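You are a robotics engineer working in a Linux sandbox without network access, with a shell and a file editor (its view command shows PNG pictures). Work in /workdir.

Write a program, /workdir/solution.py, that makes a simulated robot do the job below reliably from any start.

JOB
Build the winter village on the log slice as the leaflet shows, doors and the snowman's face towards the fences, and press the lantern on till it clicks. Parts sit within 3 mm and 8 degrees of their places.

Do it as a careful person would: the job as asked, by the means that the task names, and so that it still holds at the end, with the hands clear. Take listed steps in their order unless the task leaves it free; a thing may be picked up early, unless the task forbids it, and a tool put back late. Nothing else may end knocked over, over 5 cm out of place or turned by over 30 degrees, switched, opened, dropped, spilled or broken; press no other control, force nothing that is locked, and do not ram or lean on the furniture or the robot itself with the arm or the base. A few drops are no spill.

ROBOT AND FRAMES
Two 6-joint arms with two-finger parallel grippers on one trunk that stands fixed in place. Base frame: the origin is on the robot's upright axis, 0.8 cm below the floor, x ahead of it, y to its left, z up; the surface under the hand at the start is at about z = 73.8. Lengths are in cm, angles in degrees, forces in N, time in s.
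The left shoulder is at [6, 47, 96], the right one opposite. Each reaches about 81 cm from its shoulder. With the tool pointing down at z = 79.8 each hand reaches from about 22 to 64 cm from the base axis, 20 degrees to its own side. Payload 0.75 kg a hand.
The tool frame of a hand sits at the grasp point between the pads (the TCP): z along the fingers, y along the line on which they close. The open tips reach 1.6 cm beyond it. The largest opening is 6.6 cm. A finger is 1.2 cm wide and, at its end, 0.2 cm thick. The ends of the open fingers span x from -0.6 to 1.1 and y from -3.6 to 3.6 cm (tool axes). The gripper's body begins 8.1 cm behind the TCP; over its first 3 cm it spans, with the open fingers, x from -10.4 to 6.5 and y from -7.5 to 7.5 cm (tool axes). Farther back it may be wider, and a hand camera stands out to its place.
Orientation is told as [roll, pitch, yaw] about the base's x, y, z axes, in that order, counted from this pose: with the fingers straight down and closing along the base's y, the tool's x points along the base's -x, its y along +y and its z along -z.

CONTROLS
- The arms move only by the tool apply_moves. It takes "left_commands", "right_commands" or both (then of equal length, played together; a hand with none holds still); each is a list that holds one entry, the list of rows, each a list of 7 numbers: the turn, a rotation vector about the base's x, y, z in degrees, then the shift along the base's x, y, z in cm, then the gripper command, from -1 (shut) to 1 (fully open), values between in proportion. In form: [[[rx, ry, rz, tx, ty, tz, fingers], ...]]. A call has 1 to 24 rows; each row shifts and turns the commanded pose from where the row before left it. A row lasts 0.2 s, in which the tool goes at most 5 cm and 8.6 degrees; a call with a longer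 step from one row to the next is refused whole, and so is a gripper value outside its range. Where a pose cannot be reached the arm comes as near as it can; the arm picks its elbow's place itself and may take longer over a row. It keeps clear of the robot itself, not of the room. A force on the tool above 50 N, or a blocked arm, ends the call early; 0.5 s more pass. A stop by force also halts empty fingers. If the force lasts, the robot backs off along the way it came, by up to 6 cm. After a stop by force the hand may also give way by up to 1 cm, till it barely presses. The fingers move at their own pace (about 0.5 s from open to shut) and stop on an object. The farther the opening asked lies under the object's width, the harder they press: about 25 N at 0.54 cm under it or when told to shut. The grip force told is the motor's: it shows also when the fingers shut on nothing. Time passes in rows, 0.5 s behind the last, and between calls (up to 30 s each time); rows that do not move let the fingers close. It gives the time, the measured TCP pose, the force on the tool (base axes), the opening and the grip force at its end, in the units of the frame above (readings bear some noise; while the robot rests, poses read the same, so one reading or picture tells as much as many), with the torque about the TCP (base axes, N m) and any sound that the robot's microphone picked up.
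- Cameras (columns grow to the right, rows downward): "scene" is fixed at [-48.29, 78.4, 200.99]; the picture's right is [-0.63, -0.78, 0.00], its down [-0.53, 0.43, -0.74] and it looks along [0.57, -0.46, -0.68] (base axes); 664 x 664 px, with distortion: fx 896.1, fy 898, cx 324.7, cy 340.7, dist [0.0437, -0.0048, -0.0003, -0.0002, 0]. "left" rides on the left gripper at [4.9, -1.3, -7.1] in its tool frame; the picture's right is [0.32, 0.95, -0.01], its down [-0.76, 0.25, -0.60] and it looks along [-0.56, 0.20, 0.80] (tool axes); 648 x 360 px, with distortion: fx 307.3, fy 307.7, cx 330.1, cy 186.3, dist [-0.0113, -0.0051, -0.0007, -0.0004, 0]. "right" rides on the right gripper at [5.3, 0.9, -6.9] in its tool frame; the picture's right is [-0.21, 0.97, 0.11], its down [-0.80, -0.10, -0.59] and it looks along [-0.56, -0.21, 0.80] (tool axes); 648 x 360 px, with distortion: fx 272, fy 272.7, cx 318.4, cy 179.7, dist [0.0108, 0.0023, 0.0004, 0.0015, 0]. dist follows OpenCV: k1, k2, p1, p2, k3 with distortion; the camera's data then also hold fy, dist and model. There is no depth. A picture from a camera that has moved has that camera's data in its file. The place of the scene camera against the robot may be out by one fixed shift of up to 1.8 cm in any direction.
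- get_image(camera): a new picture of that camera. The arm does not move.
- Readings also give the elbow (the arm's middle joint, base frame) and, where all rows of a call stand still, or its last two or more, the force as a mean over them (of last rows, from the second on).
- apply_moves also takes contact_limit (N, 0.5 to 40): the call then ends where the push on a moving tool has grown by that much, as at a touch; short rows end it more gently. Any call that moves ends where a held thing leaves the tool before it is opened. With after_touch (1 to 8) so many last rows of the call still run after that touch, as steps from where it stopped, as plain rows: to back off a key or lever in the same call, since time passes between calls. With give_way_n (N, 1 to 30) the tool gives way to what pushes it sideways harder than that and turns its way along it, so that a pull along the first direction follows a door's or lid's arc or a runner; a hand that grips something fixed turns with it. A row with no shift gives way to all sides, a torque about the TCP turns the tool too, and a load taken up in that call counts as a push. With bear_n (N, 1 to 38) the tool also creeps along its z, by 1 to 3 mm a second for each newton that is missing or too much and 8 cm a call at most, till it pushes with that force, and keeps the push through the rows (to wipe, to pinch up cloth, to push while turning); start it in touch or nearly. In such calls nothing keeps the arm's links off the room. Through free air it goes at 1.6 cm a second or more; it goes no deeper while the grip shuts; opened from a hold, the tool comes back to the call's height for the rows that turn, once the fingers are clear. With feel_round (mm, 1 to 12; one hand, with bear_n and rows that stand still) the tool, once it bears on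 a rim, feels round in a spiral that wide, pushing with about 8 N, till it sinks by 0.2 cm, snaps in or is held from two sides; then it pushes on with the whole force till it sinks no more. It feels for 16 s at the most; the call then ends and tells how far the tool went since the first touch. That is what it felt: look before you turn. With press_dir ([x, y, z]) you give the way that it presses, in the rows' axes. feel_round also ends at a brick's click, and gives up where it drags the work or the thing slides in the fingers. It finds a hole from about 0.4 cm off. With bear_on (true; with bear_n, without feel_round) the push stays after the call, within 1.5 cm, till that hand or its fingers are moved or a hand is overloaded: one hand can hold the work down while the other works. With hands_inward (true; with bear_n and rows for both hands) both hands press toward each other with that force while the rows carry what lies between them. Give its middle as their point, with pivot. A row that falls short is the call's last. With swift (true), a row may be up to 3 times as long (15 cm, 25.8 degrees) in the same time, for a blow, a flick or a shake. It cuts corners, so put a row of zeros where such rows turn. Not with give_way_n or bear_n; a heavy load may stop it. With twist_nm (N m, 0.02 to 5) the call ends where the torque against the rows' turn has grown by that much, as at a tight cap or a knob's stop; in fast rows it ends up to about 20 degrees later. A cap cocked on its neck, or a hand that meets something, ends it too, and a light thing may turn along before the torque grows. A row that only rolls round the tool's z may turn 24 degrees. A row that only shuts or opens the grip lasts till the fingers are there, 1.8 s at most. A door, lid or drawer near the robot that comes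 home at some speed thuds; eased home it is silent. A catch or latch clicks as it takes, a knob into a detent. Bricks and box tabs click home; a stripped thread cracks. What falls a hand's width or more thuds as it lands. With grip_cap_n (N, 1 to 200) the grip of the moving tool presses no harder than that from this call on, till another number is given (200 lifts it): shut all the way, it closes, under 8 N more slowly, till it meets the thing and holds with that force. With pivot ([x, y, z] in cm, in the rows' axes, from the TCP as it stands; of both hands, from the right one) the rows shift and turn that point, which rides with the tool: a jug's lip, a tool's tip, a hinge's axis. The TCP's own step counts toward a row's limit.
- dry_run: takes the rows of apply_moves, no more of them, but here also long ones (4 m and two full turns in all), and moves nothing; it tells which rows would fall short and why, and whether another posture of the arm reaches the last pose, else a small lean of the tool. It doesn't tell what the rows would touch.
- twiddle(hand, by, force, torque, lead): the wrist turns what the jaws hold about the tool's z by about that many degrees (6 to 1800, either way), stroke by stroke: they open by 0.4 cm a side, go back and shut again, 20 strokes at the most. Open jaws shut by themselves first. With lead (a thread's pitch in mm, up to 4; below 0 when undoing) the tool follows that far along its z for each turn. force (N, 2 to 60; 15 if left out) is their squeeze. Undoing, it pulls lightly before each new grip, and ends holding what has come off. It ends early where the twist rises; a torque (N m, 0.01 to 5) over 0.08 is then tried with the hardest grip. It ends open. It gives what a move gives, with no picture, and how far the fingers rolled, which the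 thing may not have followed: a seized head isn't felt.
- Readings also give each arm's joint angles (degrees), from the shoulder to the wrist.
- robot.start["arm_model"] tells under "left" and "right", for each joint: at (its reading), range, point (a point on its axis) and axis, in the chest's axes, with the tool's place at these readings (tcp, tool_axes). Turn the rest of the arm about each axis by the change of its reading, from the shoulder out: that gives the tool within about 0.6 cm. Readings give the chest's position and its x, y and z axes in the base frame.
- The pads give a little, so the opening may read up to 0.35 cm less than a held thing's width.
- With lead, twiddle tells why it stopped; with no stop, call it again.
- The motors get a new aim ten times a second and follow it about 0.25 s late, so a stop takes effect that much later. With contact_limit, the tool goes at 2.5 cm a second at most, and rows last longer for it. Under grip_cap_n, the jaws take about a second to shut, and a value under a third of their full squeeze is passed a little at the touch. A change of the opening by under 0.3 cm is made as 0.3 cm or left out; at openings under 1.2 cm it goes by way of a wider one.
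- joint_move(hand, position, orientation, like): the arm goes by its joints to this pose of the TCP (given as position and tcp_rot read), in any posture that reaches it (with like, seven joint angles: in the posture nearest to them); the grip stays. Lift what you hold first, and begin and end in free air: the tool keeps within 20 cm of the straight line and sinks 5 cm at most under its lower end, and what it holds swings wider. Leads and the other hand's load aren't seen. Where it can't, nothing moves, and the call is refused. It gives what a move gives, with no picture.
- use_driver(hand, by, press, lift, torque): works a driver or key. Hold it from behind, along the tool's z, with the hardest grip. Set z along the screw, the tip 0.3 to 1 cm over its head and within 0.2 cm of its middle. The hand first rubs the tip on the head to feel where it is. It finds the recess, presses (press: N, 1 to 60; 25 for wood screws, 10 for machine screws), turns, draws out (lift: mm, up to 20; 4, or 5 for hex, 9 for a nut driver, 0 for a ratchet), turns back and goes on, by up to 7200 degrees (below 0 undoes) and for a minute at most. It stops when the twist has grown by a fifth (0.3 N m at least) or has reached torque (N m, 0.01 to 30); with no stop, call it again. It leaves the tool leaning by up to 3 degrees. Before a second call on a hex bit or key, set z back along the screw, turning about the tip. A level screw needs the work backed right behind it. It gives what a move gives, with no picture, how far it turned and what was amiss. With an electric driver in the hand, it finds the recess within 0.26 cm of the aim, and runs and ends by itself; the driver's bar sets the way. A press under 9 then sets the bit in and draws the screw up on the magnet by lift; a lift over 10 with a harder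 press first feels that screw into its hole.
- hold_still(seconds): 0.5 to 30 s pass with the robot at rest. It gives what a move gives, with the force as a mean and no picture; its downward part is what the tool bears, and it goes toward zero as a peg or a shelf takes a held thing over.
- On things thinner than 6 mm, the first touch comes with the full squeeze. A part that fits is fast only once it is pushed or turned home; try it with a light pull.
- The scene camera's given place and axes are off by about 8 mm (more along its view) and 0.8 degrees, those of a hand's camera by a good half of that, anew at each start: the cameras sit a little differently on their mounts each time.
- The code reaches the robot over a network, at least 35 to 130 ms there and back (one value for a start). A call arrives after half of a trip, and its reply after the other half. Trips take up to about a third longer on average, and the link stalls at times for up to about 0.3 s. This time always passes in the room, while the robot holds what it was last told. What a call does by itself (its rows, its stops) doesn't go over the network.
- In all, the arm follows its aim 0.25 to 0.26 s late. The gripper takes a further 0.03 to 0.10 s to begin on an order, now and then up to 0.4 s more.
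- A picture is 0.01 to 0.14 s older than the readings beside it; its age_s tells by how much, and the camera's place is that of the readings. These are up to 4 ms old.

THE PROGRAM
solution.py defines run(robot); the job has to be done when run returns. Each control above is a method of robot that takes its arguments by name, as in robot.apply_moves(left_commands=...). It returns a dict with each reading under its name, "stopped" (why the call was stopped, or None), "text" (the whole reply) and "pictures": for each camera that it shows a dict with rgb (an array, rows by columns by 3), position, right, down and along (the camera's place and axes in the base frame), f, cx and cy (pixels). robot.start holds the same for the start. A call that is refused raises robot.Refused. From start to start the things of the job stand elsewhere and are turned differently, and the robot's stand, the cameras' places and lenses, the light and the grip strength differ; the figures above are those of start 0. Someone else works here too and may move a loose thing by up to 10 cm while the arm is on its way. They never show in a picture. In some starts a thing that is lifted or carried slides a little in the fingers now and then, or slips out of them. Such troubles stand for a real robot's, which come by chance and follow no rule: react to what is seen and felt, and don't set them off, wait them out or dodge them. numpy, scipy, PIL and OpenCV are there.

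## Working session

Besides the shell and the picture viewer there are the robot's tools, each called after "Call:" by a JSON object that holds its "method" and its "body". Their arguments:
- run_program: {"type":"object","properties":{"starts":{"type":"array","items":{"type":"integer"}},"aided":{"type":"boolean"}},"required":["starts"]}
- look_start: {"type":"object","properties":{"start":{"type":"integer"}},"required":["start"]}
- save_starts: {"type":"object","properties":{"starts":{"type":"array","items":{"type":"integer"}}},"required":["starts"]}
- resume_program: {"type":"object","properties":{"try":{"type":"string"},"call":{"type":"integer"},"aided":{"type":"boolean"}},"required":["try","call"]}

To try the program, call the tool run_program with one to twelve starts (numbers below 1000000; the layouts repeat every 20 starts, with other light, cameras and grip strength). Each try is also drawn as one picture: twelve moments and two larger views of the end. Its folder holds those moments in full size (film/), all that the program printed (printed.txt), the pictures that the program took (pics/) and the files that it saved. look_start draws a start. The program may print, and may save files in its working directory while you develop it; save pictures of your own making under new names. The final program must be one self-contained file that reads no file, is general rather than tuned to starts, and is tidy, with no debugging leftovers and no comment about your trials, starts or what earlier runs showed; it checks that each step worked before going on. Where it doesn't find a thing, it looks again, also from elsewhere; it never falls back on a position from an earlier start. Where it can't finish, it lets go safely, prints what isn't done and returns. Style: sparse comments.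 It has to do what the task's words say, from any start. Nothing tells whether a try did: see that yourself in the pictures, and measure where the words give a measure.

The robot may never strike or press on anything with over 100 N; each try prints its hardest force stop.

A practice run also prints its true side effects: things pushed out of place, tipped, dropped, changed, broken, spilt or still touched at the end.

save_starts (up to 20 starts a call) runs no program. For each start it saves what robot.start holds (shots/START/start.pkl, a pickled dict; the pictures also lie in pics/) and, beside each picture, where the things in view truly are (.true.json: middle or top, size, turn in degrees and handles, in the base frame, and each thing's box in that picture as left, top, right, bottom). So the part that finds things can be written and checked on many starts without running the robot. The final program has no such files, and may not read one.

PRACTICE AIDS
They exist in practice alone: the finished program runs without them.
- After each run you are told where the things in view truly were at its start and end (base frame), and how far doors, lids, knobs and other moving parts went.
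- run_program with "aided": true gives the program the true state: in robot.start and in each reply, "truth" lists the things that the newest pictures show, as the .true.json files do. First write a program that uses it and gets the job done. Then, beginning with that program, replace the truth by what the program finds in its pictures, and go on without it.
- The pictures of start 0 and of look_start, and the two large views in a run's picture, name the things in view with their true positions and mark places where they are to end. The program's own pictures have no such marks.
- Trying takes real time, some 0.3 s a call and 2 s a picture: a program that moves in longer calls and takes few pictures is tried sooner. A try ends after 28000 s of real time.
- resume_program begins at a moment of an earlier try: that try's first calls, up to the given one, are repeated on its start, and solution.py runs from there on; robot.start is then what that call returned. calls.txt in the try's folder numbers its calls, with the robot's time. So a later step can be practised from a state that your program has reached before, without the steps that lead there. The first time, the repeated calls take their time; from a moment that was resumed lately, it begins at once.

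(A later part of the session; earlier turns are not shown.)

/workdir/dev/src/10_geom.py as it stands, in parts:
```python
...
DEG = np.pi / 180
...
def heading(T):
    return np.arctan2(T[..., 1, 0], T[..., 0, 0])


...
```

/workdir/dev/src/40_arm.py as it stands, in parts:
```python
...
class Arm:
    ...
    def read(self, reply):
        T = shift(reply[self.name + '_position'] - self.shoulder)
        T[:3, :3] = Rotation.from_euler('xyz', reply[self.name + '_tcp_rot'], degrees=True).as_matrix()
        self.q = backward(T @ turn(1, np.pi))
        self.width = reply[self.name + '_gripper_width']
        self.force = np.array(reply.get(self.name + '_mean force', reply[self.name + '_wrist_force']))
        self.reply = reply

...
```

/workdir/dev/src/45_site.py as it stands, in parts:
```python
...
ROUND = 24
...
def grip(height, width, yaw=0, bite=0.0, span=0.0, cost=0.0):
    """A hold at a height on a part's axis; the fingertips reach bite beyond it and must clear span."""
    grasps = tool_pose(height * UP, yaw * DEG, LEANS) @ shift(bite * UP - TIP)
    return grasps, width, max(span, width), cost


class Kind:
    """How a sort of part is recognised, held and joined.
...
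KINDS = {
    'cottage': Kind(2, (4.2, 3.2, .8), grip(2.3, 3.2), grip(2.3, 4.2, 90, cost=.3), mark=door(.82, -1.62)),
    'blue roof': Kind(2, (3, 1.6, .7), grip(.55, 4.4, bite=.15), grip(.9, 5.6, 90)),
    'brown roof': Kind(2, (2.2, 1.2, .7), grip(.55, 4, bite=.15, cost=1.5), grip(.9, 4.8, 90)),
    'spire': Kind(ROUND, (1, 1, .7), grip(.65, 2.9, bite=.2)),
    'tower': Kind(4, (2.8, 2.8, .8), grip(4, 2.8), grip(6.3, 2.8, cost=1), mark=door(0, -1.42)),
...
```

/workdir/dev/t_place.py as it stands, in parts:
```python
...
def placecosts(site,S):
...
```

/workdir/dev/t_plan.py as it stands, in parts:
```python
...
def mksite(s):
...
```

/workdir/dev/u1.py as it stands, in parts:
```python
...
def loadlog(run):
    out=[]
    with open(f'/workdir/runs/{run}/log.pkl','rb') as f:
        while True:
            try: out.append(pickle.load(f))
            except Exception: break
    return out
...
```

```bash
cd /workdir && cat dev/t_plan.py dev/t_place.py dev/t_hold.py dev/t_pres.py dev/moves.py dev/exp4.py dev/exp5.py; ls; ls tries | tail -30
```

```text
exec(open('dev/u1.py').read())
def mksite(s):
    r=R(); r.start=pickle.load(open(f'shots/{s}/start.pkl','rb')); site=Site(r); tr=truth_of(s); lg=tr[0]; S=shift([*lg['centre'][:2],lg['foot_top_z'][1]])@turn(2,lg['yaw']*DEG)
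    site.mat=S@inverse(site.slice)@site.mat; site.slice=S
    site.parts=[Part(NAMES[t['name']],shift([*t['centre'][:2],t['foot_top_z'][0]])@turn(2,t['yaw']*DEG)) for t in tr if t['name'] in NAMES]
    def free(n,x,y):
        g=carried(site.mat,grid(np.arange(x-6,x+7),np.arange(y-3,y+4),[0])); rl=Relief(site.ground()+[h for p in site.parts for h in p.hulls()])
        for m in (4,3,2,1):
            ok=rl.height(g,m)<site.mat[2,3]+.1
            if ok.any(): site.parts.append(Part(n,shift(g[ok][len(g[ok])//2])@turn(2,s))); return
    if not any(p.name=='lantern' for p in site.parts): free('lantern',13,-12)
    if sum(p.name=='fence' for p in site.parts)<2: free('fence',25,-11)
    site.post_hole=next(p.hulls()[0] for p in site.parts if p.name=='lamp post')
    return site
if __name__=='__main__':
  for n in KINDS: print(n,[int(np.degrees(np.arccos(a[0][2,2]))) for a in rests(n)],end='; ')
  print()
  for s in map(int,sys.argv[1:]):
    site=mksite(s); out=[]; t0=time.time()
    for place in site.places:
        loose=[p for p in site.parts if p.name==place.name and all(p is not o.part for o in site.places)]
        if not loose: out.append('??'); continue
        part=min(loose,key=lambda p:length(p.middle-place.pose(site.slice)[:3,3])); m=plan(site,part,place)
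        if m.cost>5: out.append('%s:%s%d/%d%s=%.0f'%(place.name[-6:].replace(' ',''),m.arm.name[0].upper(),m.grip,round(np.arcsin(-m.grasp[2,0])/DEG),'*' if m.rest is not None else '',m.cost))
        part.pose=place.pose(site.slice); place.part=part
    print(s,'%.0fs'%(time.time()-t0),*out)
exec(open('dev/t_plan.py').read().split("if __name__")[0])
def placecosts(site,S):
    old=site.slice,site.parts; site.slice=S; loose=list(site.parts); put=[]; out=[]
    for place in site.places:
        c=[p for p in loose if p.name==place.name]
        if c: loose.remove(min(c,key=lambda p:length(p.middle-place.pose(S)[:3,3])))
        me=Part(place.name,place.pose(S)); site.parts=loose+put+[me]; rl=site.relief(me)
        C=np.array([entry_costs(a,rl,place,S).min(0) for a in site.arms]); i=np.unravel_index(C.argmin(),C.shape)
        out.append((place.name,C.min(),'LR'[i[0]],i[2],round(LEANS[i[3]]/DEG))); put.append(me)
    site.slice,site.parts=old
    return out
if __name__=='__main__':
  for s in map(int,sys.argv[1:]):
    site=mksite(s); S=site.slice
    print(s,S[:2,3].round(1),round(heading(S)/DEG),*['%s:%s%d/%d=%.0f'%(n[:6].replace(' ','')+n[-1],a,g,l,c) for n,c,a,g,l in placecosts(site,S) if c>4.5])
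exec(open('dev/u1.py').read())
def fit_hold2(shape,hold,view):
    loose = np.diag(np.array([1.5 * DEG, 8 * DEG, 1.5 * DEG, .25, .05, .25]) ** -2)
    down=-view.tool[2,:3]*[1,0,1]
    F=[fit([view], shape.edges, shift(s*down)@hold, loose, [8, 6, 4, 3, 2]) for s in (0,-.8,-.4,.35,.7,1.05)]
    return F
for run in sys.argv[1:]:
    S=loadsnaps(run); prev=None
    for n,s in S.items():
        if s['load'] is None: prev=None; continue
        site=snapsite(s); p=site.parts[s['load']]; v=snapview(s).from_tool()
        hold=s['hold'] if prev is None else prev
        F=fit_hold2(p.shape,hold,v); mets=np.array([f[2] for f in F]); b=(mets+np.r_[.05,np.zeros(5)]).argmax(); T=F[b][0]
        firm = np.diag(np.array([.6 * DEG, .6 * DEG, .8 * DEG, .03, .04, .02]) ** -2); m0=fit([v],p.shape.edges,hold,firm,[4,3,2])[2]
        use=mets[b]>m0+.08; prev=T if use else hold
        p.pose=v.tool@prev; lg=s['truth'][0]; tr=[t for t in s['truth'] if NAMES.get(t['name'])==p.name and length(np.subtract(t['centre'],p.middle))<2.5]
        e=''
        if tr and lg['name']=='log slice': e='dz %.1f'%(10*(p.middle[2]-tr[0]['centre'][2]-s['slice'][2,3]+lg['foot_top_z'][1]))
        if use or (e and abs(float(e[3:]))>1.8): print(run[-1],n,p.name,'m0 %.2f'%m0,mets,change(hold,T)/([DEG]*3+[.1]*3),e,'USE'*int(use))
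exec(open('dev/u1.py').read())
import collections
rng=np.random.default_rng(0); TT=collections.defaultdict(list); FF=collections.defaultdict(list)
for run in sys.argv[1:]:
    S=loadsnaps(run)
    for n,s in S.items():
        if s['part'] is None or not(s['where'][0]=='pick' or ('check' in s['where'] and 'find_again' not in s['where'])): continue
        site=snapsite(s); p=site.parts[s['part']]; v=site.hiding(snapview(s),p); v.floor=Relief(site.ground()).height(p.middle[None])[0]-.12
        tr=[t for t in s['truth'] if NAMES.get(t['name'])==p.name and length(np.subtract(t['centre'],p.middle)*[1,1,3])<1.2]
        def sc(T0):
            T,_,met=max((fit([v],p.shape.edges,st,firmness(2,5,.15,.15),[5,3,2,2],T0) for st in (T0,slide_to_edges([v],p.shape,T0,.4))),key=lambda f:f[2])
            return [met,outline_score([v],p.shape,T),likeness([v],p.shape,T),n]
        if tr: TT[p.name].append(sc(p.pose))
        for k in range(2):
            d=rng.uniform(1.2,4)*turn(2,rng.uniform(0,7))[:3,0]; FF[p.name].append(sc(shift(d)@p.pose))
for k in TT:
    t,f=np.array(TT[k]),np.array(FF[k]); print('%-13s'%k,len(t),'true min',t.min(0)[:3],'med',np.median(t,0)[:3],'false q90',np.quantile(f,.9,0)[:3],'max',f.max(0)[:3],t[t[:,1].argmin(),3])
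"""python3 dev/moves.py RUN: replays and dumps every follow() with its joint data."""
import sys, pickle, numpy as np, os, inspect
run=sys.argv[1]; os.chdir(f'/workdir/runs/{run}')
src=open('solution.py').read().split('import pickle as _pickle')[0].replace("        poses, steps = forward(np.array(aims)), []","        self.aims = np.array(aims); poses, steps = forward(np.array(aims)), []")
G={'__name__':'sol','note':lambda *a:None}; exec(compile(src,'solution.py','exec'),G)
f=open('log.pkl','rb'); out=[]
class Refused(Exception): pass
class Rb:
    Refused=Refused; n=0
    def __init__(s): s.start=pickle.load(f)[2]
    def __getattr__(s,name):
        def call(**k):
            nm,kk,o=pickle.load(f); Rb.n+=1; return o
        return call
_f=G['Arm'].follow
def follow(a,path,rest=0,touching=False,**k):
    q0,s0=a.q,a.strain; r=_f(a,path,rest,touching,**k)
    out.append(dict(n=Rb.n,arm=a.name,where=[fr.function for fr in inspect.stack(0)[1:-2]],q0=q0,s0=s0,path=path,aims=a.aims,q1=a.q,s1=a.strain,touching=touching,rest=rest,err=G['change'](a.tool_at(path[-1]),a.tool)))
    return r
G['Arm'].follow=follow
try: G['run'](Rb())
except EOFError: pass
pickle.dump(out,open('moves.pkl','wb'))


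def run(robot):
    import os
    note('can read', os.path.exists('/workdir/dev/rec.py'), os.getcwd(), list(robot.start.keys()))
    arm = Arm.__new__(Arm); arm.robot, arm.name = robot, 'left'
    arm.errors, arm.fitted_mount, arm.given_mount, arm.strain, arm.shoulder = map(np.array, CAL); arm.hold = np.array(HOLD)
    arm.opening = 0; arm.read(robot.start)
    T0 = arm.tool; goal = T0 @ arm.hold
    def state(tag):
        arm.look()
        note(tag, (arm.tool - T0)[:3, 3] * 10, arm.width, [(t['name'], t['centre'], t['foot_top_z']) for t in robot.last['truth'] if 'lan' in t['name'] or 'post' in t['name']])
        return [t['foot_top_z'][0] for t in robot.last['truth'] if 'post' in t['name']][0] > 75.75
    def press(n):
        for step in range(n):
            rates = change(arm.tool @ arm.hold, arm.tool_at(arm.q + 1e-4 * np.eye(6)) @ arm.hold).T * 1e4
            miss = np.r_[np.cross((arm.tool @ arm.hold)[:3, 2], UP), goal[:2, 3] - (arm.tool @ arm.hold)[:2, 3], 0]
            push = -0.35 * rates[5] * [1, 1, 1, 1, 1, 0] / (rates[5] @ rates[5])
            arm.lean_on(push + 0.6 * np.linalg.solve(rates, miss))
            note('  press', (arm.tool - T0)[:3, 3] * 10, arm.force, arm.width, arm.reply['chest position'])
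    for n in (0, 1, 2, 3, 4):
        if n:
            arm.go(raised(T0, -.05), pace=.2, rest=2, touching=True); note('  down', (arm.tool - T0)[:3, 3] * 10, arm.force)
            press(n)
        arm.go(raised(T0, .4), pace=.2, rest=2)
        if state('lifted after %d' % n): break
    else:
        arm.go(T0, pace=.2, rest=2, touching=True)
        arm.set_fingers(2.6); arm.go(raised(T0, 3), pace=1); arm.set_fingers(.8); arm.go(raised(T0, 2), pace=.5, rest=2); state('above')
        arm.go(raised(T0, 1.2), pace=.2, rest=2, touching=True)
        press(12); state('pressed')
        arm.go(raised(T0, 3), pace=1); arm.set_fingers(2.6); arm.go(T0, pace=1, rest=2); arm.set_fingers(0, 4); arm.go(raised(T0, .4), pace=.2, rest=2); state('lifted after top press')


def raw(arm, dqs, rest=0):
    qs = arm.cmd + np.r_[np.zeros((1, 6)), np.cumsum(dqs, 0)]; P = forward(qs); arm.cmd = qs[-1]
    arm.send(list(change(P[:-1], P[1:])) + [np.zeros(6)] * rest)
def run(robot):
    arm = Arm(robot, 'left'); out = []
    T = tool_pose([42, 14, 98], arm.bearing([42, 14]), 0)
    w = np.array([1, 1.3, -1.5, 1.3, 1.3, 1]) * DEG
    w = w / length(change(forward(arm.joints_for(T)), forward(arm.joints_for(T) + w))[3:])
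    arm.go(T); arm.cmd = arm.q + arm.strain - arm.sag(arm.q); home = arm.cmd
    for step, n, rows in ((.03, 24, 1), (.06, 20, 1), (.12, 20, 1), (.25, 20, 1), (.5, 16, 1), (1, 12, 1), (.25, 16, 6), (1, 12, 6)):
        raw(arm, np.tile((home - w * (step * n / 2 + 3) - arm.cmd) / 5, (5, 1))); raw(arm, [w * 1.5] * 2)
        E = []
        for k in range(n):
            raw(arm, np.tile(w * step / rows, (rows, 1))); E.append(np.r_[change(forward(arm.cmd), forward(arm.q)) / ([DEG] * 3 + [.1] * 3), (arm.q - arm.cmd) / DEG])
        E = np.array(E); out.append((step, rows, E))
        note(step, rows, np.diff(E[2:], axis=0).std(0))
    _pickle.dump(out, open('hyst.pkl', 'wb'))
dev
pics
runs
shots
solution.py
start0
tmpls: cannot access 'tries': No such file or directory
```

```bash
cd /workdir && ls runs; sed -n 1,175p runs/010_start2/notes.txt | cut -c1-190
```

```text
002_start1
003_start0
004_start11
004_start6
005_start11
005_start6
006_start0
006_start1
006_start11
006_start12
006_start14
006_start15
006_start18
006_start3
006_start4
006_start7
006_start8
006_start9
007_start11
007_start6
008_start11
008_start6
009_start1
009_start13
009_start14
009_start18
009_start9
010_start0
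010_start2
010_start6
011_start2
012_start2
  24    36    2 left 9 [-0.01 -0.17  0.53 -1.26 -0.15 -2.58] [43.58 11.83 76.36] -86.36
  48    74    3 right 9 [-0.41  0.02  0.06  0.3   1.3   2.58] [43.86 12.07 76.36] -85.89
  93   142    6   found cottage 1.58 [ 53.99 -15.15  73.91]
  93   142    6    front cottage lead 0.39 0.42
  93   142    6   found blue roof 2.18 [48.27 34.04 73.91]
  93   142    7   found brown roof 1.94 [ 45.1  -16.25  73.98]
  93   142    7   found spire 2.20 [ 45.33 -25.54  74.02]
  93   142    7   found tower 1.31 [34.72 41.67 73.84]
  93   142    7    front tower lead 0.58 0.63
  93   142    8   found church 1.62 [58.03 31.12 73.9 ]
  93   142    8    front church lead 0.53 0.54
  93   142    8   found snowman body 1.95 [ 38.47 -21.31  73.97]
  93   142    8   found snowman head 1.61 [ 36.51 -15.47  73.93]
  93   142    8    front snowman head lead 0.00 0.20
 105   168   12   search snowman head 4 1.57 (array([ 36.53, -15.48,  73.9 ]), np.float64(0.9999992394850151))
 105   168   12    front snowman head lead 0.00 0.20
 105   168   12   found fence 1.97 [ 30.58 -14.42  74.07]
 105   168   13   found fence 1.97 [ 30.58 -14.41  74.07]
 105   168   13   found spruce 1.73 [48.36 44.15 73.98]
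 105   168   13   found spruce 1.49 [58.66 40.32 73.94]
 105   168   13   found fir 1.45 [39.13 44.44 73.95]
 105   168   13   found fir 1.30 [ 54.41 -23.68  73.96]
 105   168   14   found lamp post 1.72 [40.58 34.67 73.1 ]
 105   168   14   found lantern 1.70 [31.05 -3.2  73.93]
 105   168   14   found hat 1.97 [ 31.78 -21.35  74.02]
 105   168   14 PLAN fence left cost 5.17 grip 0 lean -20.00 
 109   184   14    track fence met 0.84 score 0.65 [ 0.01  0.09 -0.19  0.93 -1.29  0.  ]
 111   185   14    track fence met 0.88 score 0.66 [ 0.14  0.16 -0.01 -0.   -0.4   0.14]
 113   187   14    track fence met 0.80 score 0.57 [ 0.07  0.07  0.12 -0.08  0.18  0.11]
 115   189   14   gripped 0.48 miss [ 1.55 -3.57  5.94] [ -2.49   6.09 -13.77]
 118   191   14    hold met 0.67 slid 0.69 [-0.49  0.44  0.15 -0.27  0.57 -0.1 ] [-0.43 -0.25 -0.28  0.02  0.28 -0.41]
 120   195   14    hold met 0.66 slid 0.59 [-0.39  0.38  0.1  -0.32  0.5  -0.14] [ 0.29 -0.94  0.11 -0.15 -0.3  -0.78]
 120   195   14    slice 0.77 [-0.    0.01 -0.03 -0.34 -0.82  0.2 ]
 122   196   14    hold met 0.71 slid 0.71 [-0.5   0.35 -0.   -0.3   0.58 -0.2 ] [-0.17 -0.21 -0.26  0.08  0.16 -0.42]
 122   196   14    slice 0.80 [-0.01  0.01  0.07  0.1  -0.04  0.15]
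 124   198   14    hold met 0.71 slid 0.73 [-0.53  0.36 -0.   -0.28  0.58 -0.21] [-0.11 -0.13  0.1   0.14 -0.05 -0.35]
 124   198   14    slice 0.79 [ 0.01 -0.01  0.08  0.19  0.06  0.22]
 124   198   14   at mouth [-0.79 -1.39  3.77] way [1. 1.] [ 0.04  0.22 -0.  ]
 125   201   14   slid in [ 0.26  0.39 -5.26] [-1.6  4.   5.7]
 126   204   14   down [ 0.6   0.93 -0.06] [ 6.  -2.6 -1.4]
 126   204   14  RESULT fence True attempt 0
 133   217   15    slice 0.88 [-0.12 -0.08 -0.13 -0.06  0.34 -0.85]
 133   217   15    track fence met 0.64 score 0.64 [ 0.65  0.27  0.65 -0.15  0.21  0.07]
 133   217   15   sits fence [0.38 0.8  0.01] tilt 0.48 turned 0.39
 133   217   15 PLAN fence right cost 2.30 grip 0 lean 15.00 
 136   224   15    track fence met 0.00 score 0.00 [0. 0. 0. 0. 0. 0.]
 149   249   16   search fence 16 0.35 (array([ 38.21, -19.96,  76.76]), np.float64(0.0009747711031822217))
 195   321   17   found fence 1.53 [32.84 33.8  73.96]
 195   321   17   sits fence [-253.06  -12.33  -15.12] tilt 0.28 turned 55.74
 195   321   17 PLAN fence left cost 0.05 grip 0 lean 0.00 
 197   327   17    track fence met 0.62 score 1.83 [-0.27  0.19 -0.04  0.21 -0.51  0.21]
 199   328   17    track fence met 0.66 score 1.61 [-0.04  0.07 -0.02 -0.27 -0.04  0.26]
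 201   330   17    track fence met 0.66 score 1.47 [ 0.02  0.04  0.07 -0.03 -0.04  0.09]
 202   331   17   gripped 0.48 miss [-0.16 -1.51 -0.71] [ 0.46 -1.69 -0.22]
 205   333   17    hold met 0.62 slid 0.61 [ 0.35  0.32 -0.24 -0.33  0.28 -0.06] [-0.02 -2.14  0.64 -2.14  0.15  0.38]
 207   338   18    hold met 0.62 slid 0.58 [ 0.6   0.24 -0.11 -0.35 -0.01 -0.12] [ 0.45 -0.45  0.15 -0.04 -0.44 -0.32]
 207   338   18    slice 0.78 [ 0.08  0.07  0.02 -0.   -0.97  0.22]
 209   340   18    hold met 0.62 slid 0.62 [ 0.59  0.19 -0.05 -0.36 -0.06 -0.18] [-0.04 -0.02  0.04  0.03 -0.02 -0.14]
 209   340   18    slice 0.74 [0.   0.03 0.04 0.1  0.21 0.03]
 211   342   18    hold met 0.64 slid 0.63 [ 0.6   0.2  -0.05 -0.36 -0.07 -0.21] [-0.04 -0.08 -0.03 -0.    0.01 -0.12]
 211   342   18    slice 0.81 [-0.01 -0.04  0.01  0.16  0.03  0.49]
 211   342   18   at mouth [-0.11  0.38  3.68] way [1. 1.] [0.19 0.15 0.02]
 212   344   18   slid in [ 0.37  0.26 -4.  ] [-3.2  2.3  4. ]
 213   348   18   down [0.45 0.3  0.21] [  8.1 -10.3  -3.9]
 213   348   18  RESULT fence True attempt 0
 220   361   18    slice 0.91 [ 0.    0.01  0.16  0.26  0.03 -0.42]
 220   361   18    track fence met 0.66 score 0.80 [ 0.39  0.15  0.19  0.15  0.45 -0.05]
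 220   361   18   sits fence [0.01 0.49 0.16] tilt 0.25 turned 0.29
 220   361   18 PLAN cottage right cost 3.02 grip 0 lean -10.00 
 223   370   18    track cottage met 0.87 score 2.22 [-0.06  0.76  0.13 -0.27  0.63 -0.02]
 225   372   18    track cottage met 0.85 score 2.00 [ 0.31  0.42 -0.27 -0.37 -0.11 -0.05]
 227   373   18    track cottage met 0.85 score 1.90 [ 0.31 -0.03 -0.09 -0.13 -0.07 -0.29]
 228   375   18   gripped 3.10 miss [-0.19  0.64  0.18] [0.67 0.52 1.53]
 231   377   18    hold met 0.69 slid 0.70 [-0.21  0.16 -0.2  -0.05 -0.68 -0.26] [ 0.79 -1.88  0.26 -1.02 -0.56 -0.38]
 233   379   18    hold met 0.53 slid 0.74 [ 0.19  0.05 -0.23 -0.08 -0.89 -0.34] [ 1.26 -3.31  0.27 -1.18 -0.5  -1.69]
 233   379   18   SLID
 233   379   18    slice 0.79 [ 0.05  0.02  0.29 -0.38  1.12 -0.21]
 235   381   18    hold met 0.76 slid 0.74 [ 0.1  -0.    0.06  0.01 -0.05 -0.11] [-0.01  0.02 -0.02 -0.01  0.    0.09]
 235   381   18    slice 0.78 [-0.02 -0.   -0.04 -0.05 -0.27  0.09]
 237   382   18    hold met 0.75 slid 0.75 [ 0.11  0.    0.06  0.01 -0.05 -0.08] [-0.03  0.03 -0.04  0.    0.01  0.09]
 237   382   18    slice 0.80 [ 0.01 -0.01  0.14 -0.11 -0.25 -0.02]
 237   382   18   at mouth [0.61 0.65 4.94] way [ 1. -1.] [ 0.22  0.2  -0.3 ]
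 238   386   18   slid in [-2.33 -1.8  -1.41] [-4.2 -4.7  4.6]
 239   391   18   wiggled [-3.43  1.59  0.29] [15.3 17.6 -2.1]
 241   392   18    hold met 0.78 slid 0.74 [ 0.14  0.01  0.07  0.02 -0.06 -0.09] [-0.26  2.15  0.01  1.29  0.12  0.62]
 241   392   18    slice 0.84 [-0.    0.01 -0.11  0.19  0.23  0.06]
 243   394   18    hold met 0.77 slid 0.75 [ 0.11 -0.    0.03  0.01 -0.03 -0.06] [-0.04  0.04  0.01  0.02  0.02  0.01]
 243   394   18    slice 0.67 [ 0.03  0.01  0.03 -0.09  0.06 -0.15]
 245   395   19    hold met 0.76 slid 0.75 [ 0.1   0.02  0.02  0.02 -0.03 -0.06] [-0.05 -0.02  0.01 -0.01  0.02  0.03]
 245   395   19    slice 0.67 [ 0.01 -0.01  0.14 -0.59  0.07 -0.33]
 245   395   19   at mouth [-1.72  0.64 10.73] way [ 1. -1.] [ 0.3  -0.07 -0.18]
 246   399   19   slid in [-0.59  1.58  0.22] [7.6 9.8 9.8]
 247   405   19   wiggled [-5.12  0.43 -0.53] [10.3 14.5 -3.3]
 249   406   19    hold met 0.85 slid 0.84 [ 0.04  0.1  -0.01  0.07 -0.    0.06] [-0.08  0.12  0.06  0.24  0.03  0.21]
 249   406   19    slice 0.77 [-0.03  0.01  0.13  1.11 -0.1   0.34]
 251   408   19    hold met 0.84 slid 0.85 [-0.01  0.26 -0.04  0.24  0.03  0.16] [-0.09 -0.05  0.02  0.07  0.04  0.1 ]
 251   408   19    slice 0.81 [-0.   -0.01  0.01  0.05  0.01 -0.05]
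 253   409   19    hold met 0.86 slid 0.83 [-0.09  0.62  0.04  0.57  0.06  0.21] [-0.   -0.41 -0.05 -0.27 -0.01  0.09]
 253   409   19    slice 0.78 [-0.   -0.01  0.   -0.08  0.    0.13]
 253   409   19   at mouth [-2.09  1.24  9.11] way [ 1. -1.] [ 0.52  0.02 -0.18]
 254   413   19   slid in [ 1.29 -3.93 -6.39] [-10.1 -10.4   2. ]
 255   416   19   down [ 0.5  -1.6  -0.23] [-18.  -20.1   4.6]
 255   416   19  RESULT cottage True attempt 2
 262   428   19    slice 0.85 [ 0.04 -0.   -0.27  0.11 -0.67 -0.02]
 262   428   19    track cottage met 0.74 score 1.44 [-0.72  0.49  0.2   1.39  0.62 -0.03]
 262   428   19   sits cottage [-0.01 -0.17 -0.27] tilt 0.67 turned 0.01
 262   428   19 PLAN church left cost 0.51 grip 0 lean 10.00 
 265   437   19    track church met 0.83 score 1.51 [ 0.01  0.29 -0.15 -0.1   0.5   0.22]
 267   439   19    track church met 0.83 score 1.42 [ 0.03  0.13 -0.   -0.1   0.09 -0.11]
 269   440   19    track church met 0.83 score 1.40 [ 0.    0.05 -0.05 -0.05 -0.09  0.03]
 271   443   19   gripped 3.50 miss [-2.27  0.09 -0.91] [ 0.23 -1.06  0.88]
 274   445   19    hold met 0.84 slid 0.82 [ 0.37  0.06 -0.11 -0.08  0.07 -0.27] [-0.   -0.03  0.01  0.04 -0.01 -0.16]
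 276   449   19    hold met 0.70 slid 0.70 [ 0.32  0.12 -0.09 -0.05  0.11 -0.26] [-0.03 -0.39  0.08 -0.13  0.06  0.2 ]
 276   449   19    slice 0.74 [-0.05  0.03 -0.16  0.62  0.69  0.06]
 278   451   19    hold met 0.68 slid 0.66 [ 0.28  0.16 -0.11 -0.03  0.14 -0.25] [-0.05 -0.34 -0.11 -0.11  0.08  0.26]
 278   451   19    slice 0.83 [-0.01  0.01  0.02  0.04  0.01 -0.1 ]
 280   452   19    hold met 0.68 slid 0.67 [ 0.27  0.17 -0.13 -0.01  0.14 -0.23] [ 0.07 -0.33  0.06 -0.07 -0.02  0.23]
 280   452   19    slice 0.82 [-0.04 -0.03  0.02  0.    0.03 -0.05]
 280   452   19   at mouth [-0.15 -1.22  4.2 ] way [-1.  1.] [0.18 0.09 0.17]
 281   455   19   slid in [ 0.8   0.32 -2.46] [-9.8  5.4  4.6]
 282   460   19   wiggled [ 0.88  0.46 -3.69] [-13.8  10.3  -0.4]
 283   463   19   down [ 0.82  0.96 -0.16] [ 13.8 -10.5  -2.3]
 283   463   19  RESULT church True attempt 0
 289   471   19    slice 0.87 [ 0.06  0.   -0.22  0.83  0.32 -0.12]
 289   471   20    track church met 0.74 score 1.25 [ 0.1  -0.11  0.13 -0.6   0.37 -0.38]
 289   471   20   sits church [ 0.41  0.39 -0.54] tilt 0.35 turned 0.09
 289   471   20 PLAN tower left cost 2.25 grip 1 lean -5.00 
 291   476   20    track tower met 0.74 score 2.08 [-0.11  0.07 -0.28 -0.02 -0.32 -0.1 ]
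 293   477   20    track tower met 0.79 score 1.96 [ 0.01  0.02 -0.01  0.05  0.02 -0.08]
 295   479   20    track tower met 0.77 score 2.01 [ 0.04  0.01  0.08  0.09 -0.02 -0.18]
 296   480   20   gripped 2.69 miss [ 0.98  0.34 -0.18] [1.01 0.78 0.01]
 299   483   20    hold met 0.71 slid 0.72 [-0.28  0.2   0.21  0.47  0.66  0.12] [-0.14  0.11 -0.04  0.06  0.18  0.12]
 301   486   20    hold met 0.69 slid 0.70 [-0.34  0.23  0.29  0.47  0.65  0.1 ] [ 0.02  0.03  0.08  0.   -0.06  0.01]
 301   486   20    slice 0.83 [-0.    0.04  0.02  0.18 -0.33  0.21]
 303   488   20    hold met 0.72 slid 0.72 [-0.33  0.25  0.28  0.49  0.62  0.11] [ 0.01  0.    0.03 -0.01 -0.02  0.04]
 303   488   20    slice 0.84 [-0.04  0.03  0.    0.02 -0.07  0.04]
 305   490   20    hold met 0.72 slid 0.71 [-0.32  0.25  0.3   0.49  0.6   0.11] [ 0.03  0.03  0.03  0.03 -0.05  0.05]
 305   490   20    slice 0.83 [-0.02  0.01 -0.01  0.04 -0.06  0.06]
 305   490   20   at mouth [-0.1  -0.44  4.93] way [1. 1.] [-0.02 -0.2   0.06]
 306   493   20   slid in [ 0.32  0.29 -1.79] [-4.6  2.4  4.4]
 307   498   20   wiggled [-1.23  0.55 -1.48] [13.1 -9.  -2. ]
 309   500   20    hold met 0.72 slid 0.72 [-0.28  0.24  0.32  0.46  0.52  0.13] [-0.01 -0.01  0.   -0.04  0.01  0.04]
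 309   500   20    slice 0.81 [ 0.05 -0.04 -0.01 -0.32  0.41  0.15]
 311   501   20    hold met 0.72 slid 0.72 [-0.27  0.22  0.29  0.45  0.52  0.12] [-0.03 -0.01 -0.03 -0.01  0.04 -0.02]
 311   501   20    slice 0.80 [-0.04  0.02  0.03  0.08 -0.23 -0.08]
 313   503   20    hold met 0.72 slid 0.71 [-0.26  0.22  0.28  0.44  0.51  0.13] [-0.    0.   -0.01  0.01  0.   -0.01]
 313   503   20    slice 0.82 [-0.01  0.02  0.01  0.11 -0.16 -0.01]
 313   503   20   at mouth [-0.3  -0.92  3.09] way [1. 1.] [0.12 0.21 0.2 ]
 314   506   20   slid in [ 2.65  3.43 -0.65] [-2.8  3.2  7.5]
 316   512   20   wiggled [ 0.99  2.93 -0.65] [ 0.83  0.12 -3.39]
 318   514   20    hold met 0.72 slid 0.72 [-0.25  0.2   0.25  0.41  0.49  0.12] [-0.    0.01 -0.02 -0.05  0.02  0.08]
 318   514   20    slice 0.85 [ 0.04 -0.05 -0.01  0.13  0.2   0.04]
 320   516   20    hold met 0.72 slid 0.73 [-0.25  0.2   0.24  0.41  0.5   0.11] [-0.03  0.02  0.02 -0.02  0.05  0.05]
 320   516   20    slice 0.85 [-0.04  0.03 -0.    0.   -0.11 -0.16]
 322   517   20    hold met 0.71 slid 0.71 [-0.25  0.19  0.21  0.39  0.51  0.13] [-0.03 -0.01 -0.03 -0.01  0.05 -0.08]
 322   517   20    slice 0.83 [ 0.01  0.01 -0.02 -0.11  0.03 -0.06]
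 322   517   20   at mouth [ 0.59 -0.37  5.43] way [ 1. -1.] [-0.24  0.    0.09]
 323   521   20   slid in [ 0.02 -0.3  -5.56] [ 4.7 -2.5  3.4]
 324   523   20   down [ 0.67  0.13 -1.59] [-14.    8.7   3.3]
 324   523   20  RESULT tower True attempt 2
 330   534   20    slice 0.87 [ 0.03 -0.09 -0.01 -0.21  0.36 -0.09]
 330   534   20    track tower met 0.74 score 0.64 [0.35 0.1  0.26 0.33 0.1  0.18]
 330   534   20   sits tower [ 0.59  0.46 -1.41] tilt 0.06 turned 0.11
 330   534   21 PLAN brown roof right cost 2.83 grip 1 lean -15.00 
 333   542   21    track brown roof met 0.96 score 1.56 [-0.06  0.09 -0.02 -0.31  0.19 -0.43]
 335   543   21    track brown roof met 0.97 score 1.44 [-0.09  0.03  0.01  0.14 -0.03  0.01]
 337   545   21    track brown roof met 0.98 score 1.58 [-0.05 -0.03 -0.   -0.02 -0.07 -0.17]
 339   548   21   gripped 4.75 miss [ 0.48  0.22 -1.97] [-0.76  0.57  0.54]
 342   550   21    hold met 0.95 slid 0.95 [-0.19  0.    0.19  0.3  -0.13  0.03] [-0.04  0.02 -0.    0.01  0.01 -0.01]
 345   557   21    hold met 0.94 slid 0.95 [-0.25 -0.07  0.2   0.29 -0.07  0.01] [-0.03 -0.1   0.   -0.02  0.06 -0.01]
 345   557   21    slice 0.85 [-0.01  0.06  0.1  -0.2  -0.29  0.24]
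 347   559   21    hold met 0.95 slid 0.94 [-0.27 -0.1   0.19  0.29 -0.04  0.01] [-0.02 -0.08  0.   -0.01  0.04 -0.02]
 347   559   21    slice 0.86 [ 0.    0.03 -0.05  0.07 -0.23  0.02]
 349   560   21    hold met 0.95 slid 0.95 [-0.32 -0.13  0.17  0.28 -0.02  0.  ] [-0.1  -0.06 -0.03  0.    0.04 -0.04]
 349   560   21    slice 0.86 [ 0.03 -0.02 -0.05  0.02 -0.32 -0.2 ]
```

View /workdir/start0/pics/000_scene.png

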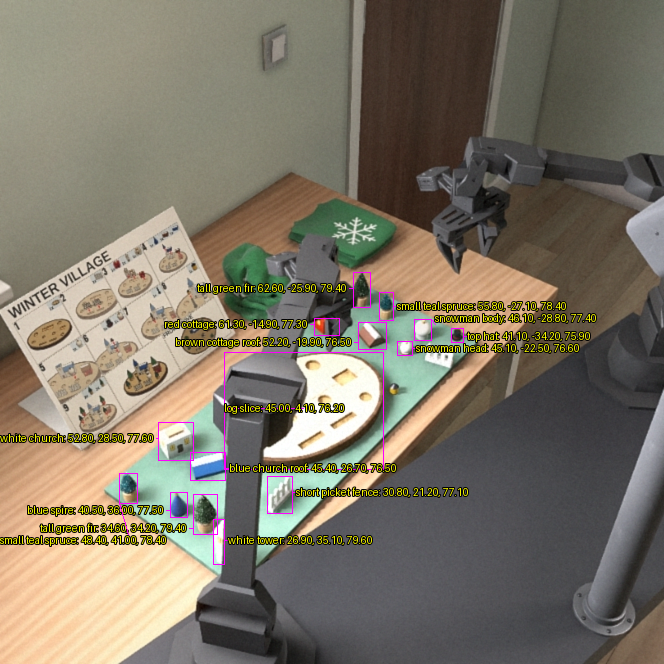

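```bash
cd /workdir && grep -hE "PLAN|at mouth|slid in|wiggled|down|RESULT|sits" runs/010_start2/notes.txt | sed -n 45,140p | cut -c1-150 | cut -c17-
```

```text
  sits tower [ 0.59  0.46 -1.41] tilt 0.06 turned 0.11
PLAN brown roof right cost 2.83 grip 1 lean -15.00 
  at mouth [0.62 1.01 4.13] way [-1. -1.] [-0.07 -0.1   0.12]
  slid in [-0.89 -0.38 -1.69] [3.4 2.8 4.6]
  wiggled [-0.48  1.19 -3.89] [14.2 22.9 -4.8]
  down [-2.39  4.14  6.79] [ 5.8  9.7 10.1]
  at mouth [0.46 0.32 5.24] way [-1. -1.] [ 0.    0.03 -0.12]
  slid in [-2.3  -0.94 -0.93] [3.5 5.2 9.6]
  wiggled [-0.15  0.07 -4.2 ] [ 4.2  8.7 -5.1]
  down [ 0.21  0.88 -0.71] [-6.9 -8.2  7. ]
 RESULT brown roof True attempt 1
  sits brown roof [-0.27  0.77 -0.12] tilt 0.23 turned 0.16
PLAN blue roof left cost 0.13 grip 0 lean 0.00 
  at mouth [0.75 0.33 6.08] way [-1.  1.] [-0.29  0.1  -0.28]
  slid in [-0.53  0.96 -5.79] [10.1 -9.7  7.8]
  down [-0.4  -0.66  0.7 ] [ 17.5 -13.   -2.6]
 RESULT blue roof True attempt 0
  sits blue roof [-0.15 -0.1  -0.6 ] tilt 0.51 turned 0.10
PLAN spire right cost 6.72 grip 0 lean 0.00 rest
  sits spire [ 257.61 -214.34 -101.29] tilt 0.66 turned 0.00
PLAN spire left cost 1.82 grip 0 lean 15.00 
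  at mouth [-0.48 -0.64  4.21] way [0.16 0.99] [0.62 0.03 0.01]
  slid in [1.27 0.76 0.17] [-0.1 -1.1 11.3]
  wiggled [-0.32  0.45 -0.1 ] [ 13.94 -11.58   0.24]
  at mouth [-1.18 -1.31  2.53] way [0.16 0.99] [ 0.01  0.24 -0.06]
  slid in [-1.12  1.12 -2.81] [ 1.6 -1.6  4.3]
  down [-0.49  0.58 -0.4 ] [ 3.2 -2.7  5.1]
 RESULT spire True attempt 1
  sits spire [-0.22 -0.08 -1.  ] tilt 0.78 turned 0.00
PLAN snowman body right cost 8.24 grip 0 lean 30.00 
  at mouth [-0.51 -1.46  3.32] way [-0.13 -0.99] [-0.87  6.19 -0.6 ]
  slid in [ 0.13  0.31 -1.24] [3.7 5.  4.2]
  wiggled [-2.04  0.52 -0.25] [ -9.3 -20.8   4.5]
  at mouth [-0.53  0.78  5.23] way [-0.13 -0.99] [ 0.21  0.26 -0.25]
  slid in [ 0.31  0.71 -4.93] [ 7.9 12.5  1.4]
  down [-0.44  0.97 -0.47] [-11.6 -24.3   6.6]
 RESULT snowman body True attempt 1
  sits snowman body [-0.09 -0.56 -0.95] tilt 1.89 turned 0.00
PLAN snowman head right cost 4.19 grip 0 lean 25.00 
  sits snowman head [232.32 -76.72 -56.84] tilt 0.10 turned 85.37
PLAN snowman head right cost 4.20 grip 0 lean 25.00 
  sits snowman head [232.5  -76.8  -56.58] tilt 0.06 turned 84.83
PLAN snowman head right cost 4.21 grip 0 lean 25.00 
  sits snowman head [232.2  -76.4  -56.51] tilt 0.06 turned 88.47
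PLAN snowman head right cost 4.21 grip 0 lean 25.00 
  sits snowman head [232.05 -76.48 -56.64] tilt 0.13 turned 79.03
PLAN lamp post left cost 0.05 grip 0 lean 0.00 
  at mouth [0.13 1.18 5.51] way [0.25 0.97] [-0.16 -0.33 -0.24]
  slid in [ 0.5   0.36 -0.36] [ 3.6 -3.4 13.9]
  wiggled [-0.02  0.53 -3.44] [12.5 -8.6 -3.7]
  down [0.   0.94 0.26] [10.  -7.2 -1. ]
 RESULT lamp post True attempt 0
  sits lamp post [ 0.59 -0.04 -0.87] tilt 0.09 turned 0.00
PLAN lantern left cost 0.72 grip 0 lean 5.00 
  at mouth [0.91 0.04 6.29] way [0.25 0.97] [-0.12 -0.04  0.03]
  slid in [-2.02  0.72 -5.23] [-3.1  3.2  3.1]
  down [-0.07  1.4  -0.5 ] [ 1.8 -1.3  5.6]
  at mouth [-0.78 -1.68  5.14] way [0.25 0.97] [ 0.15  0.22 -0.23]
  slid in [ 0.11 -0.73 -3.28] [ 1.4 -2.3  3. ]
  down [1.19 1.79 0.27] [-1.6 -0.3  3.7]
  at mouth [-2.48 -0.09  4.47] way [ 0.97 -0.25] [ 0.01  0.11 -0.05]
  slid in [ 0.83 -1.49 -4.35] [-3.5  3.6  2.2]
  down [ 1.84 -0.59 -0.02] [ 1.2 -1.4  3.2]
  at mouth [-1.91  1.84  4.51] way [ 0.97 -0.25] [0.12 0.24 0.17]
  slid in [ 0.68 -1.58 -4.95] [ 2.3 -1.9  4.6]
  down [ 0.52 -1.1  -3.12] [ 1.4 -1.4  4.9]
  at mouth [-1.5   1.51  5.26] way [-0.97  0.25] [ 0.17  0.09 -0.02]
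  slid in [ 0.78 -1.65 -4.24] [1.6 1.  3.2]
  down [ 1.76 -0.69 -0.72] [-6.5  5.3  1.7]
PLAN fir left cost inf grip 0 lean -5.00 
PLAN fir left cost inf grip 0 lean -5.00 
PLAN spruce left cost inf grip 0 lean -5.00 
PLAN spruce left cost inf grip 0 lean -5.00 
```

```bash
cd /workdir && cat > tmp/t1.py <<'EOF'
exec(open('dev/t_place.py').read().split("if __name__=='__main__':\n  for s in map")[0])
KINDS['fir']=Kind(ROUND, (3, 3, .8), grip(3.2, 3.55, bite=1, span=4),grip(3.5, 3.55, bite=.4, span=4,cost=1),grip(5.3, 2.7, bite=.2, span=3,cost=3), sure=.14)
for s in range(20):
    site=mksite(s); S=site.slice; t0=time.time()
    print(s,S[:2,3].round(1),round(heading(S)/DEG),*['%s:%s%d/%d=%.0f'%(n[:6].replace(' ','')+n[-1],a,g,l,c) for n,c,a,g,l in placecosts(site,S) if c>4.5],'%.1fs'%(time.time()-t0))
EOF
python3 tmp/t1.py
```

```text
0 [45.   4.1] -90 1.5s
1 [46.9  3.2] -73 firr:R2/30=5 1.1s
2 [44.1 12.2] -86 1.2s
3 [40.9 11.7] -101 1.3s
4 [51.6  2.9] -100 bluerf:R0/-45=6 0.9s
5 [49.9  8.7] -103 bluerf:L0/-35=5 firr:R0/-30=5 1.0s
6 [45.5 -2.6] -80 1.1s
7 [49.9 12.6] -105 firr:L2/25=5 1.1s
8 [ 39.5 -12.5] -105 1.3s
9 [45.7 16. ] -68 1.1s
10 [44.1  8.3] -70 firr:L2/25=5 1.2s
11 [39.8 10.3] -95 1.3s
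12 [45.   4.4] -86 1.1s
13 [46.2 -2.4] -57 1.1s
14 [54.9  3.6] -87 churchh:L1/55=8 towerr:L1/35=5 bluerf:L0/-175=inf firr:R2/35=8 0.8s
15 [47.6 -3.7] -81 1.1s
16 [47.1 13.2] -95 1.1s
17 [44.3 18.7] -97 1.2s
18 [45.6  8.9] -70 firr:L2/25=5 1.1s
19 [49.9  3.2] -99 bluerf:R0/-40=5 1.0s
```

```bash
cd /workdir && cat > tmp/t1.py <<'EOF'
exec(open('dev/u1.py').read())
L=loadlog('011_start2')
for n,k,o in L:
    if isinstance(o,dict) and ('heard' in o['text'] or o.get('stopped')): print(o.keys(), o.get('heard'), o['stopped']); print(o['text'][-500:])
for r in ('010_start0','010_start2','010_start6'):
    print(r, {str(o.get('heard')) for n,k,o in loadlog(r) if isinstance(o,dict)})
EOF
python3 tmp/t1.py; grep -h SAYS runs/010*/notes.txt | cut -c1-200 | head; du -sh runs; df -h /workdir | tail -1
```

```text
dict_keys(['stopped', 'text', 'time_s', 'left_position', 'left_tcp_rot', 'left_wrist_force', 'left_mean force', 'left_ft_torque', 'left_gripper_width', 'left_finger_force', 'left_joint angles', 'left_elbow', 'right_position', 'right_tcp_rot', 'right_wrist_force', 'right_mean force', 'right_ft_torque', 'right_gripper_width', 'right_finger_force', 'right_joint angles', 'right_elbow', "left joints allow a turn about the tool's z of", 'chest position', 'chest axes', 'heard', 'truth', 'pictures']) snap None
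3, -50.01, 104.09]
right_tcp_rot: [-0.4, -1.5, 2.8]
right_wrist_force: [9.1, -0.4, 2.9]
right_mean force: [8.87, -0.45, 2.1]
right_ft_torque: [-0.07, -0.31, 0.02]
right_gripper_width: 6.6
right_finger_force: 0.0
right_joint angles: [-6.8, -22.3, 0.0, 116.1, -0.2, 84.7, -9.6]
right_elbow: [0.2, -46.3, 126.02]
left joints allow a turn about the tool's z of: [310.0, -40.0]
chest position: [-0.03, -0.02, 95.99]
chest axes: [[1.0, 0.0, 0.0003], [0.0, 1.0, 0.0002], [-0.0003, -0.0002, 1.0]]
heard: snap
dict_keys(['stopped', 'text', 'time_s', 'left_position', 'left_tcp_rot', 'left_wrist_force', 'left_ft_torque', 'left_gripper_width', 'left_finger_force', 'left_joint angles', 'left_elbow', 'right_position', 'right_tcp_rot', 'right_wrist_force', 'right_ft_torque', 'right_gripper_width', 'right_finger_force', 'right_joint angles', 'right_elbow', "left joints allow a turn about the tool's z of", 'chest position', 'chest axes', 'stopped in row 3 (left hand)', 'truth', 'pictures']) None stopped in row 3 (left hand): the held thing left the tool; the commanded pose is now the measured one
4, -1.6, 2.8]
right_wrist_force: [2.9, -0.1, 3.8]
right_ft_torque: [-0.02, 0.27, 0.02]
right_gripper_width: 6.6
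right_finger_force: 0.0
right_joint angles: [-6.8, -22.3, 0.0, 116.1, -0.2, 84.6, -9.6]
right_elbow: [0.2, -46.3, 126.02]
left joints allow a turn about the tool's z of: [310.0, -40.0]
chest position: [-0.0, -0.01, 95.99]
chest axes: [[1.0, 0.0, 0.0], [0.0, 1.0, 0.0], [0.0, 0.0, 1.0]]
stopped in row 3 (left hand): the held thing left the tool; the commanded pose is now the measured one
010_start0 {'None'}
010_start2 {'None'}
010_start6 {'None'}
4.4G	runs
/dev/vda        252G  6.0G   76G   8% /
```

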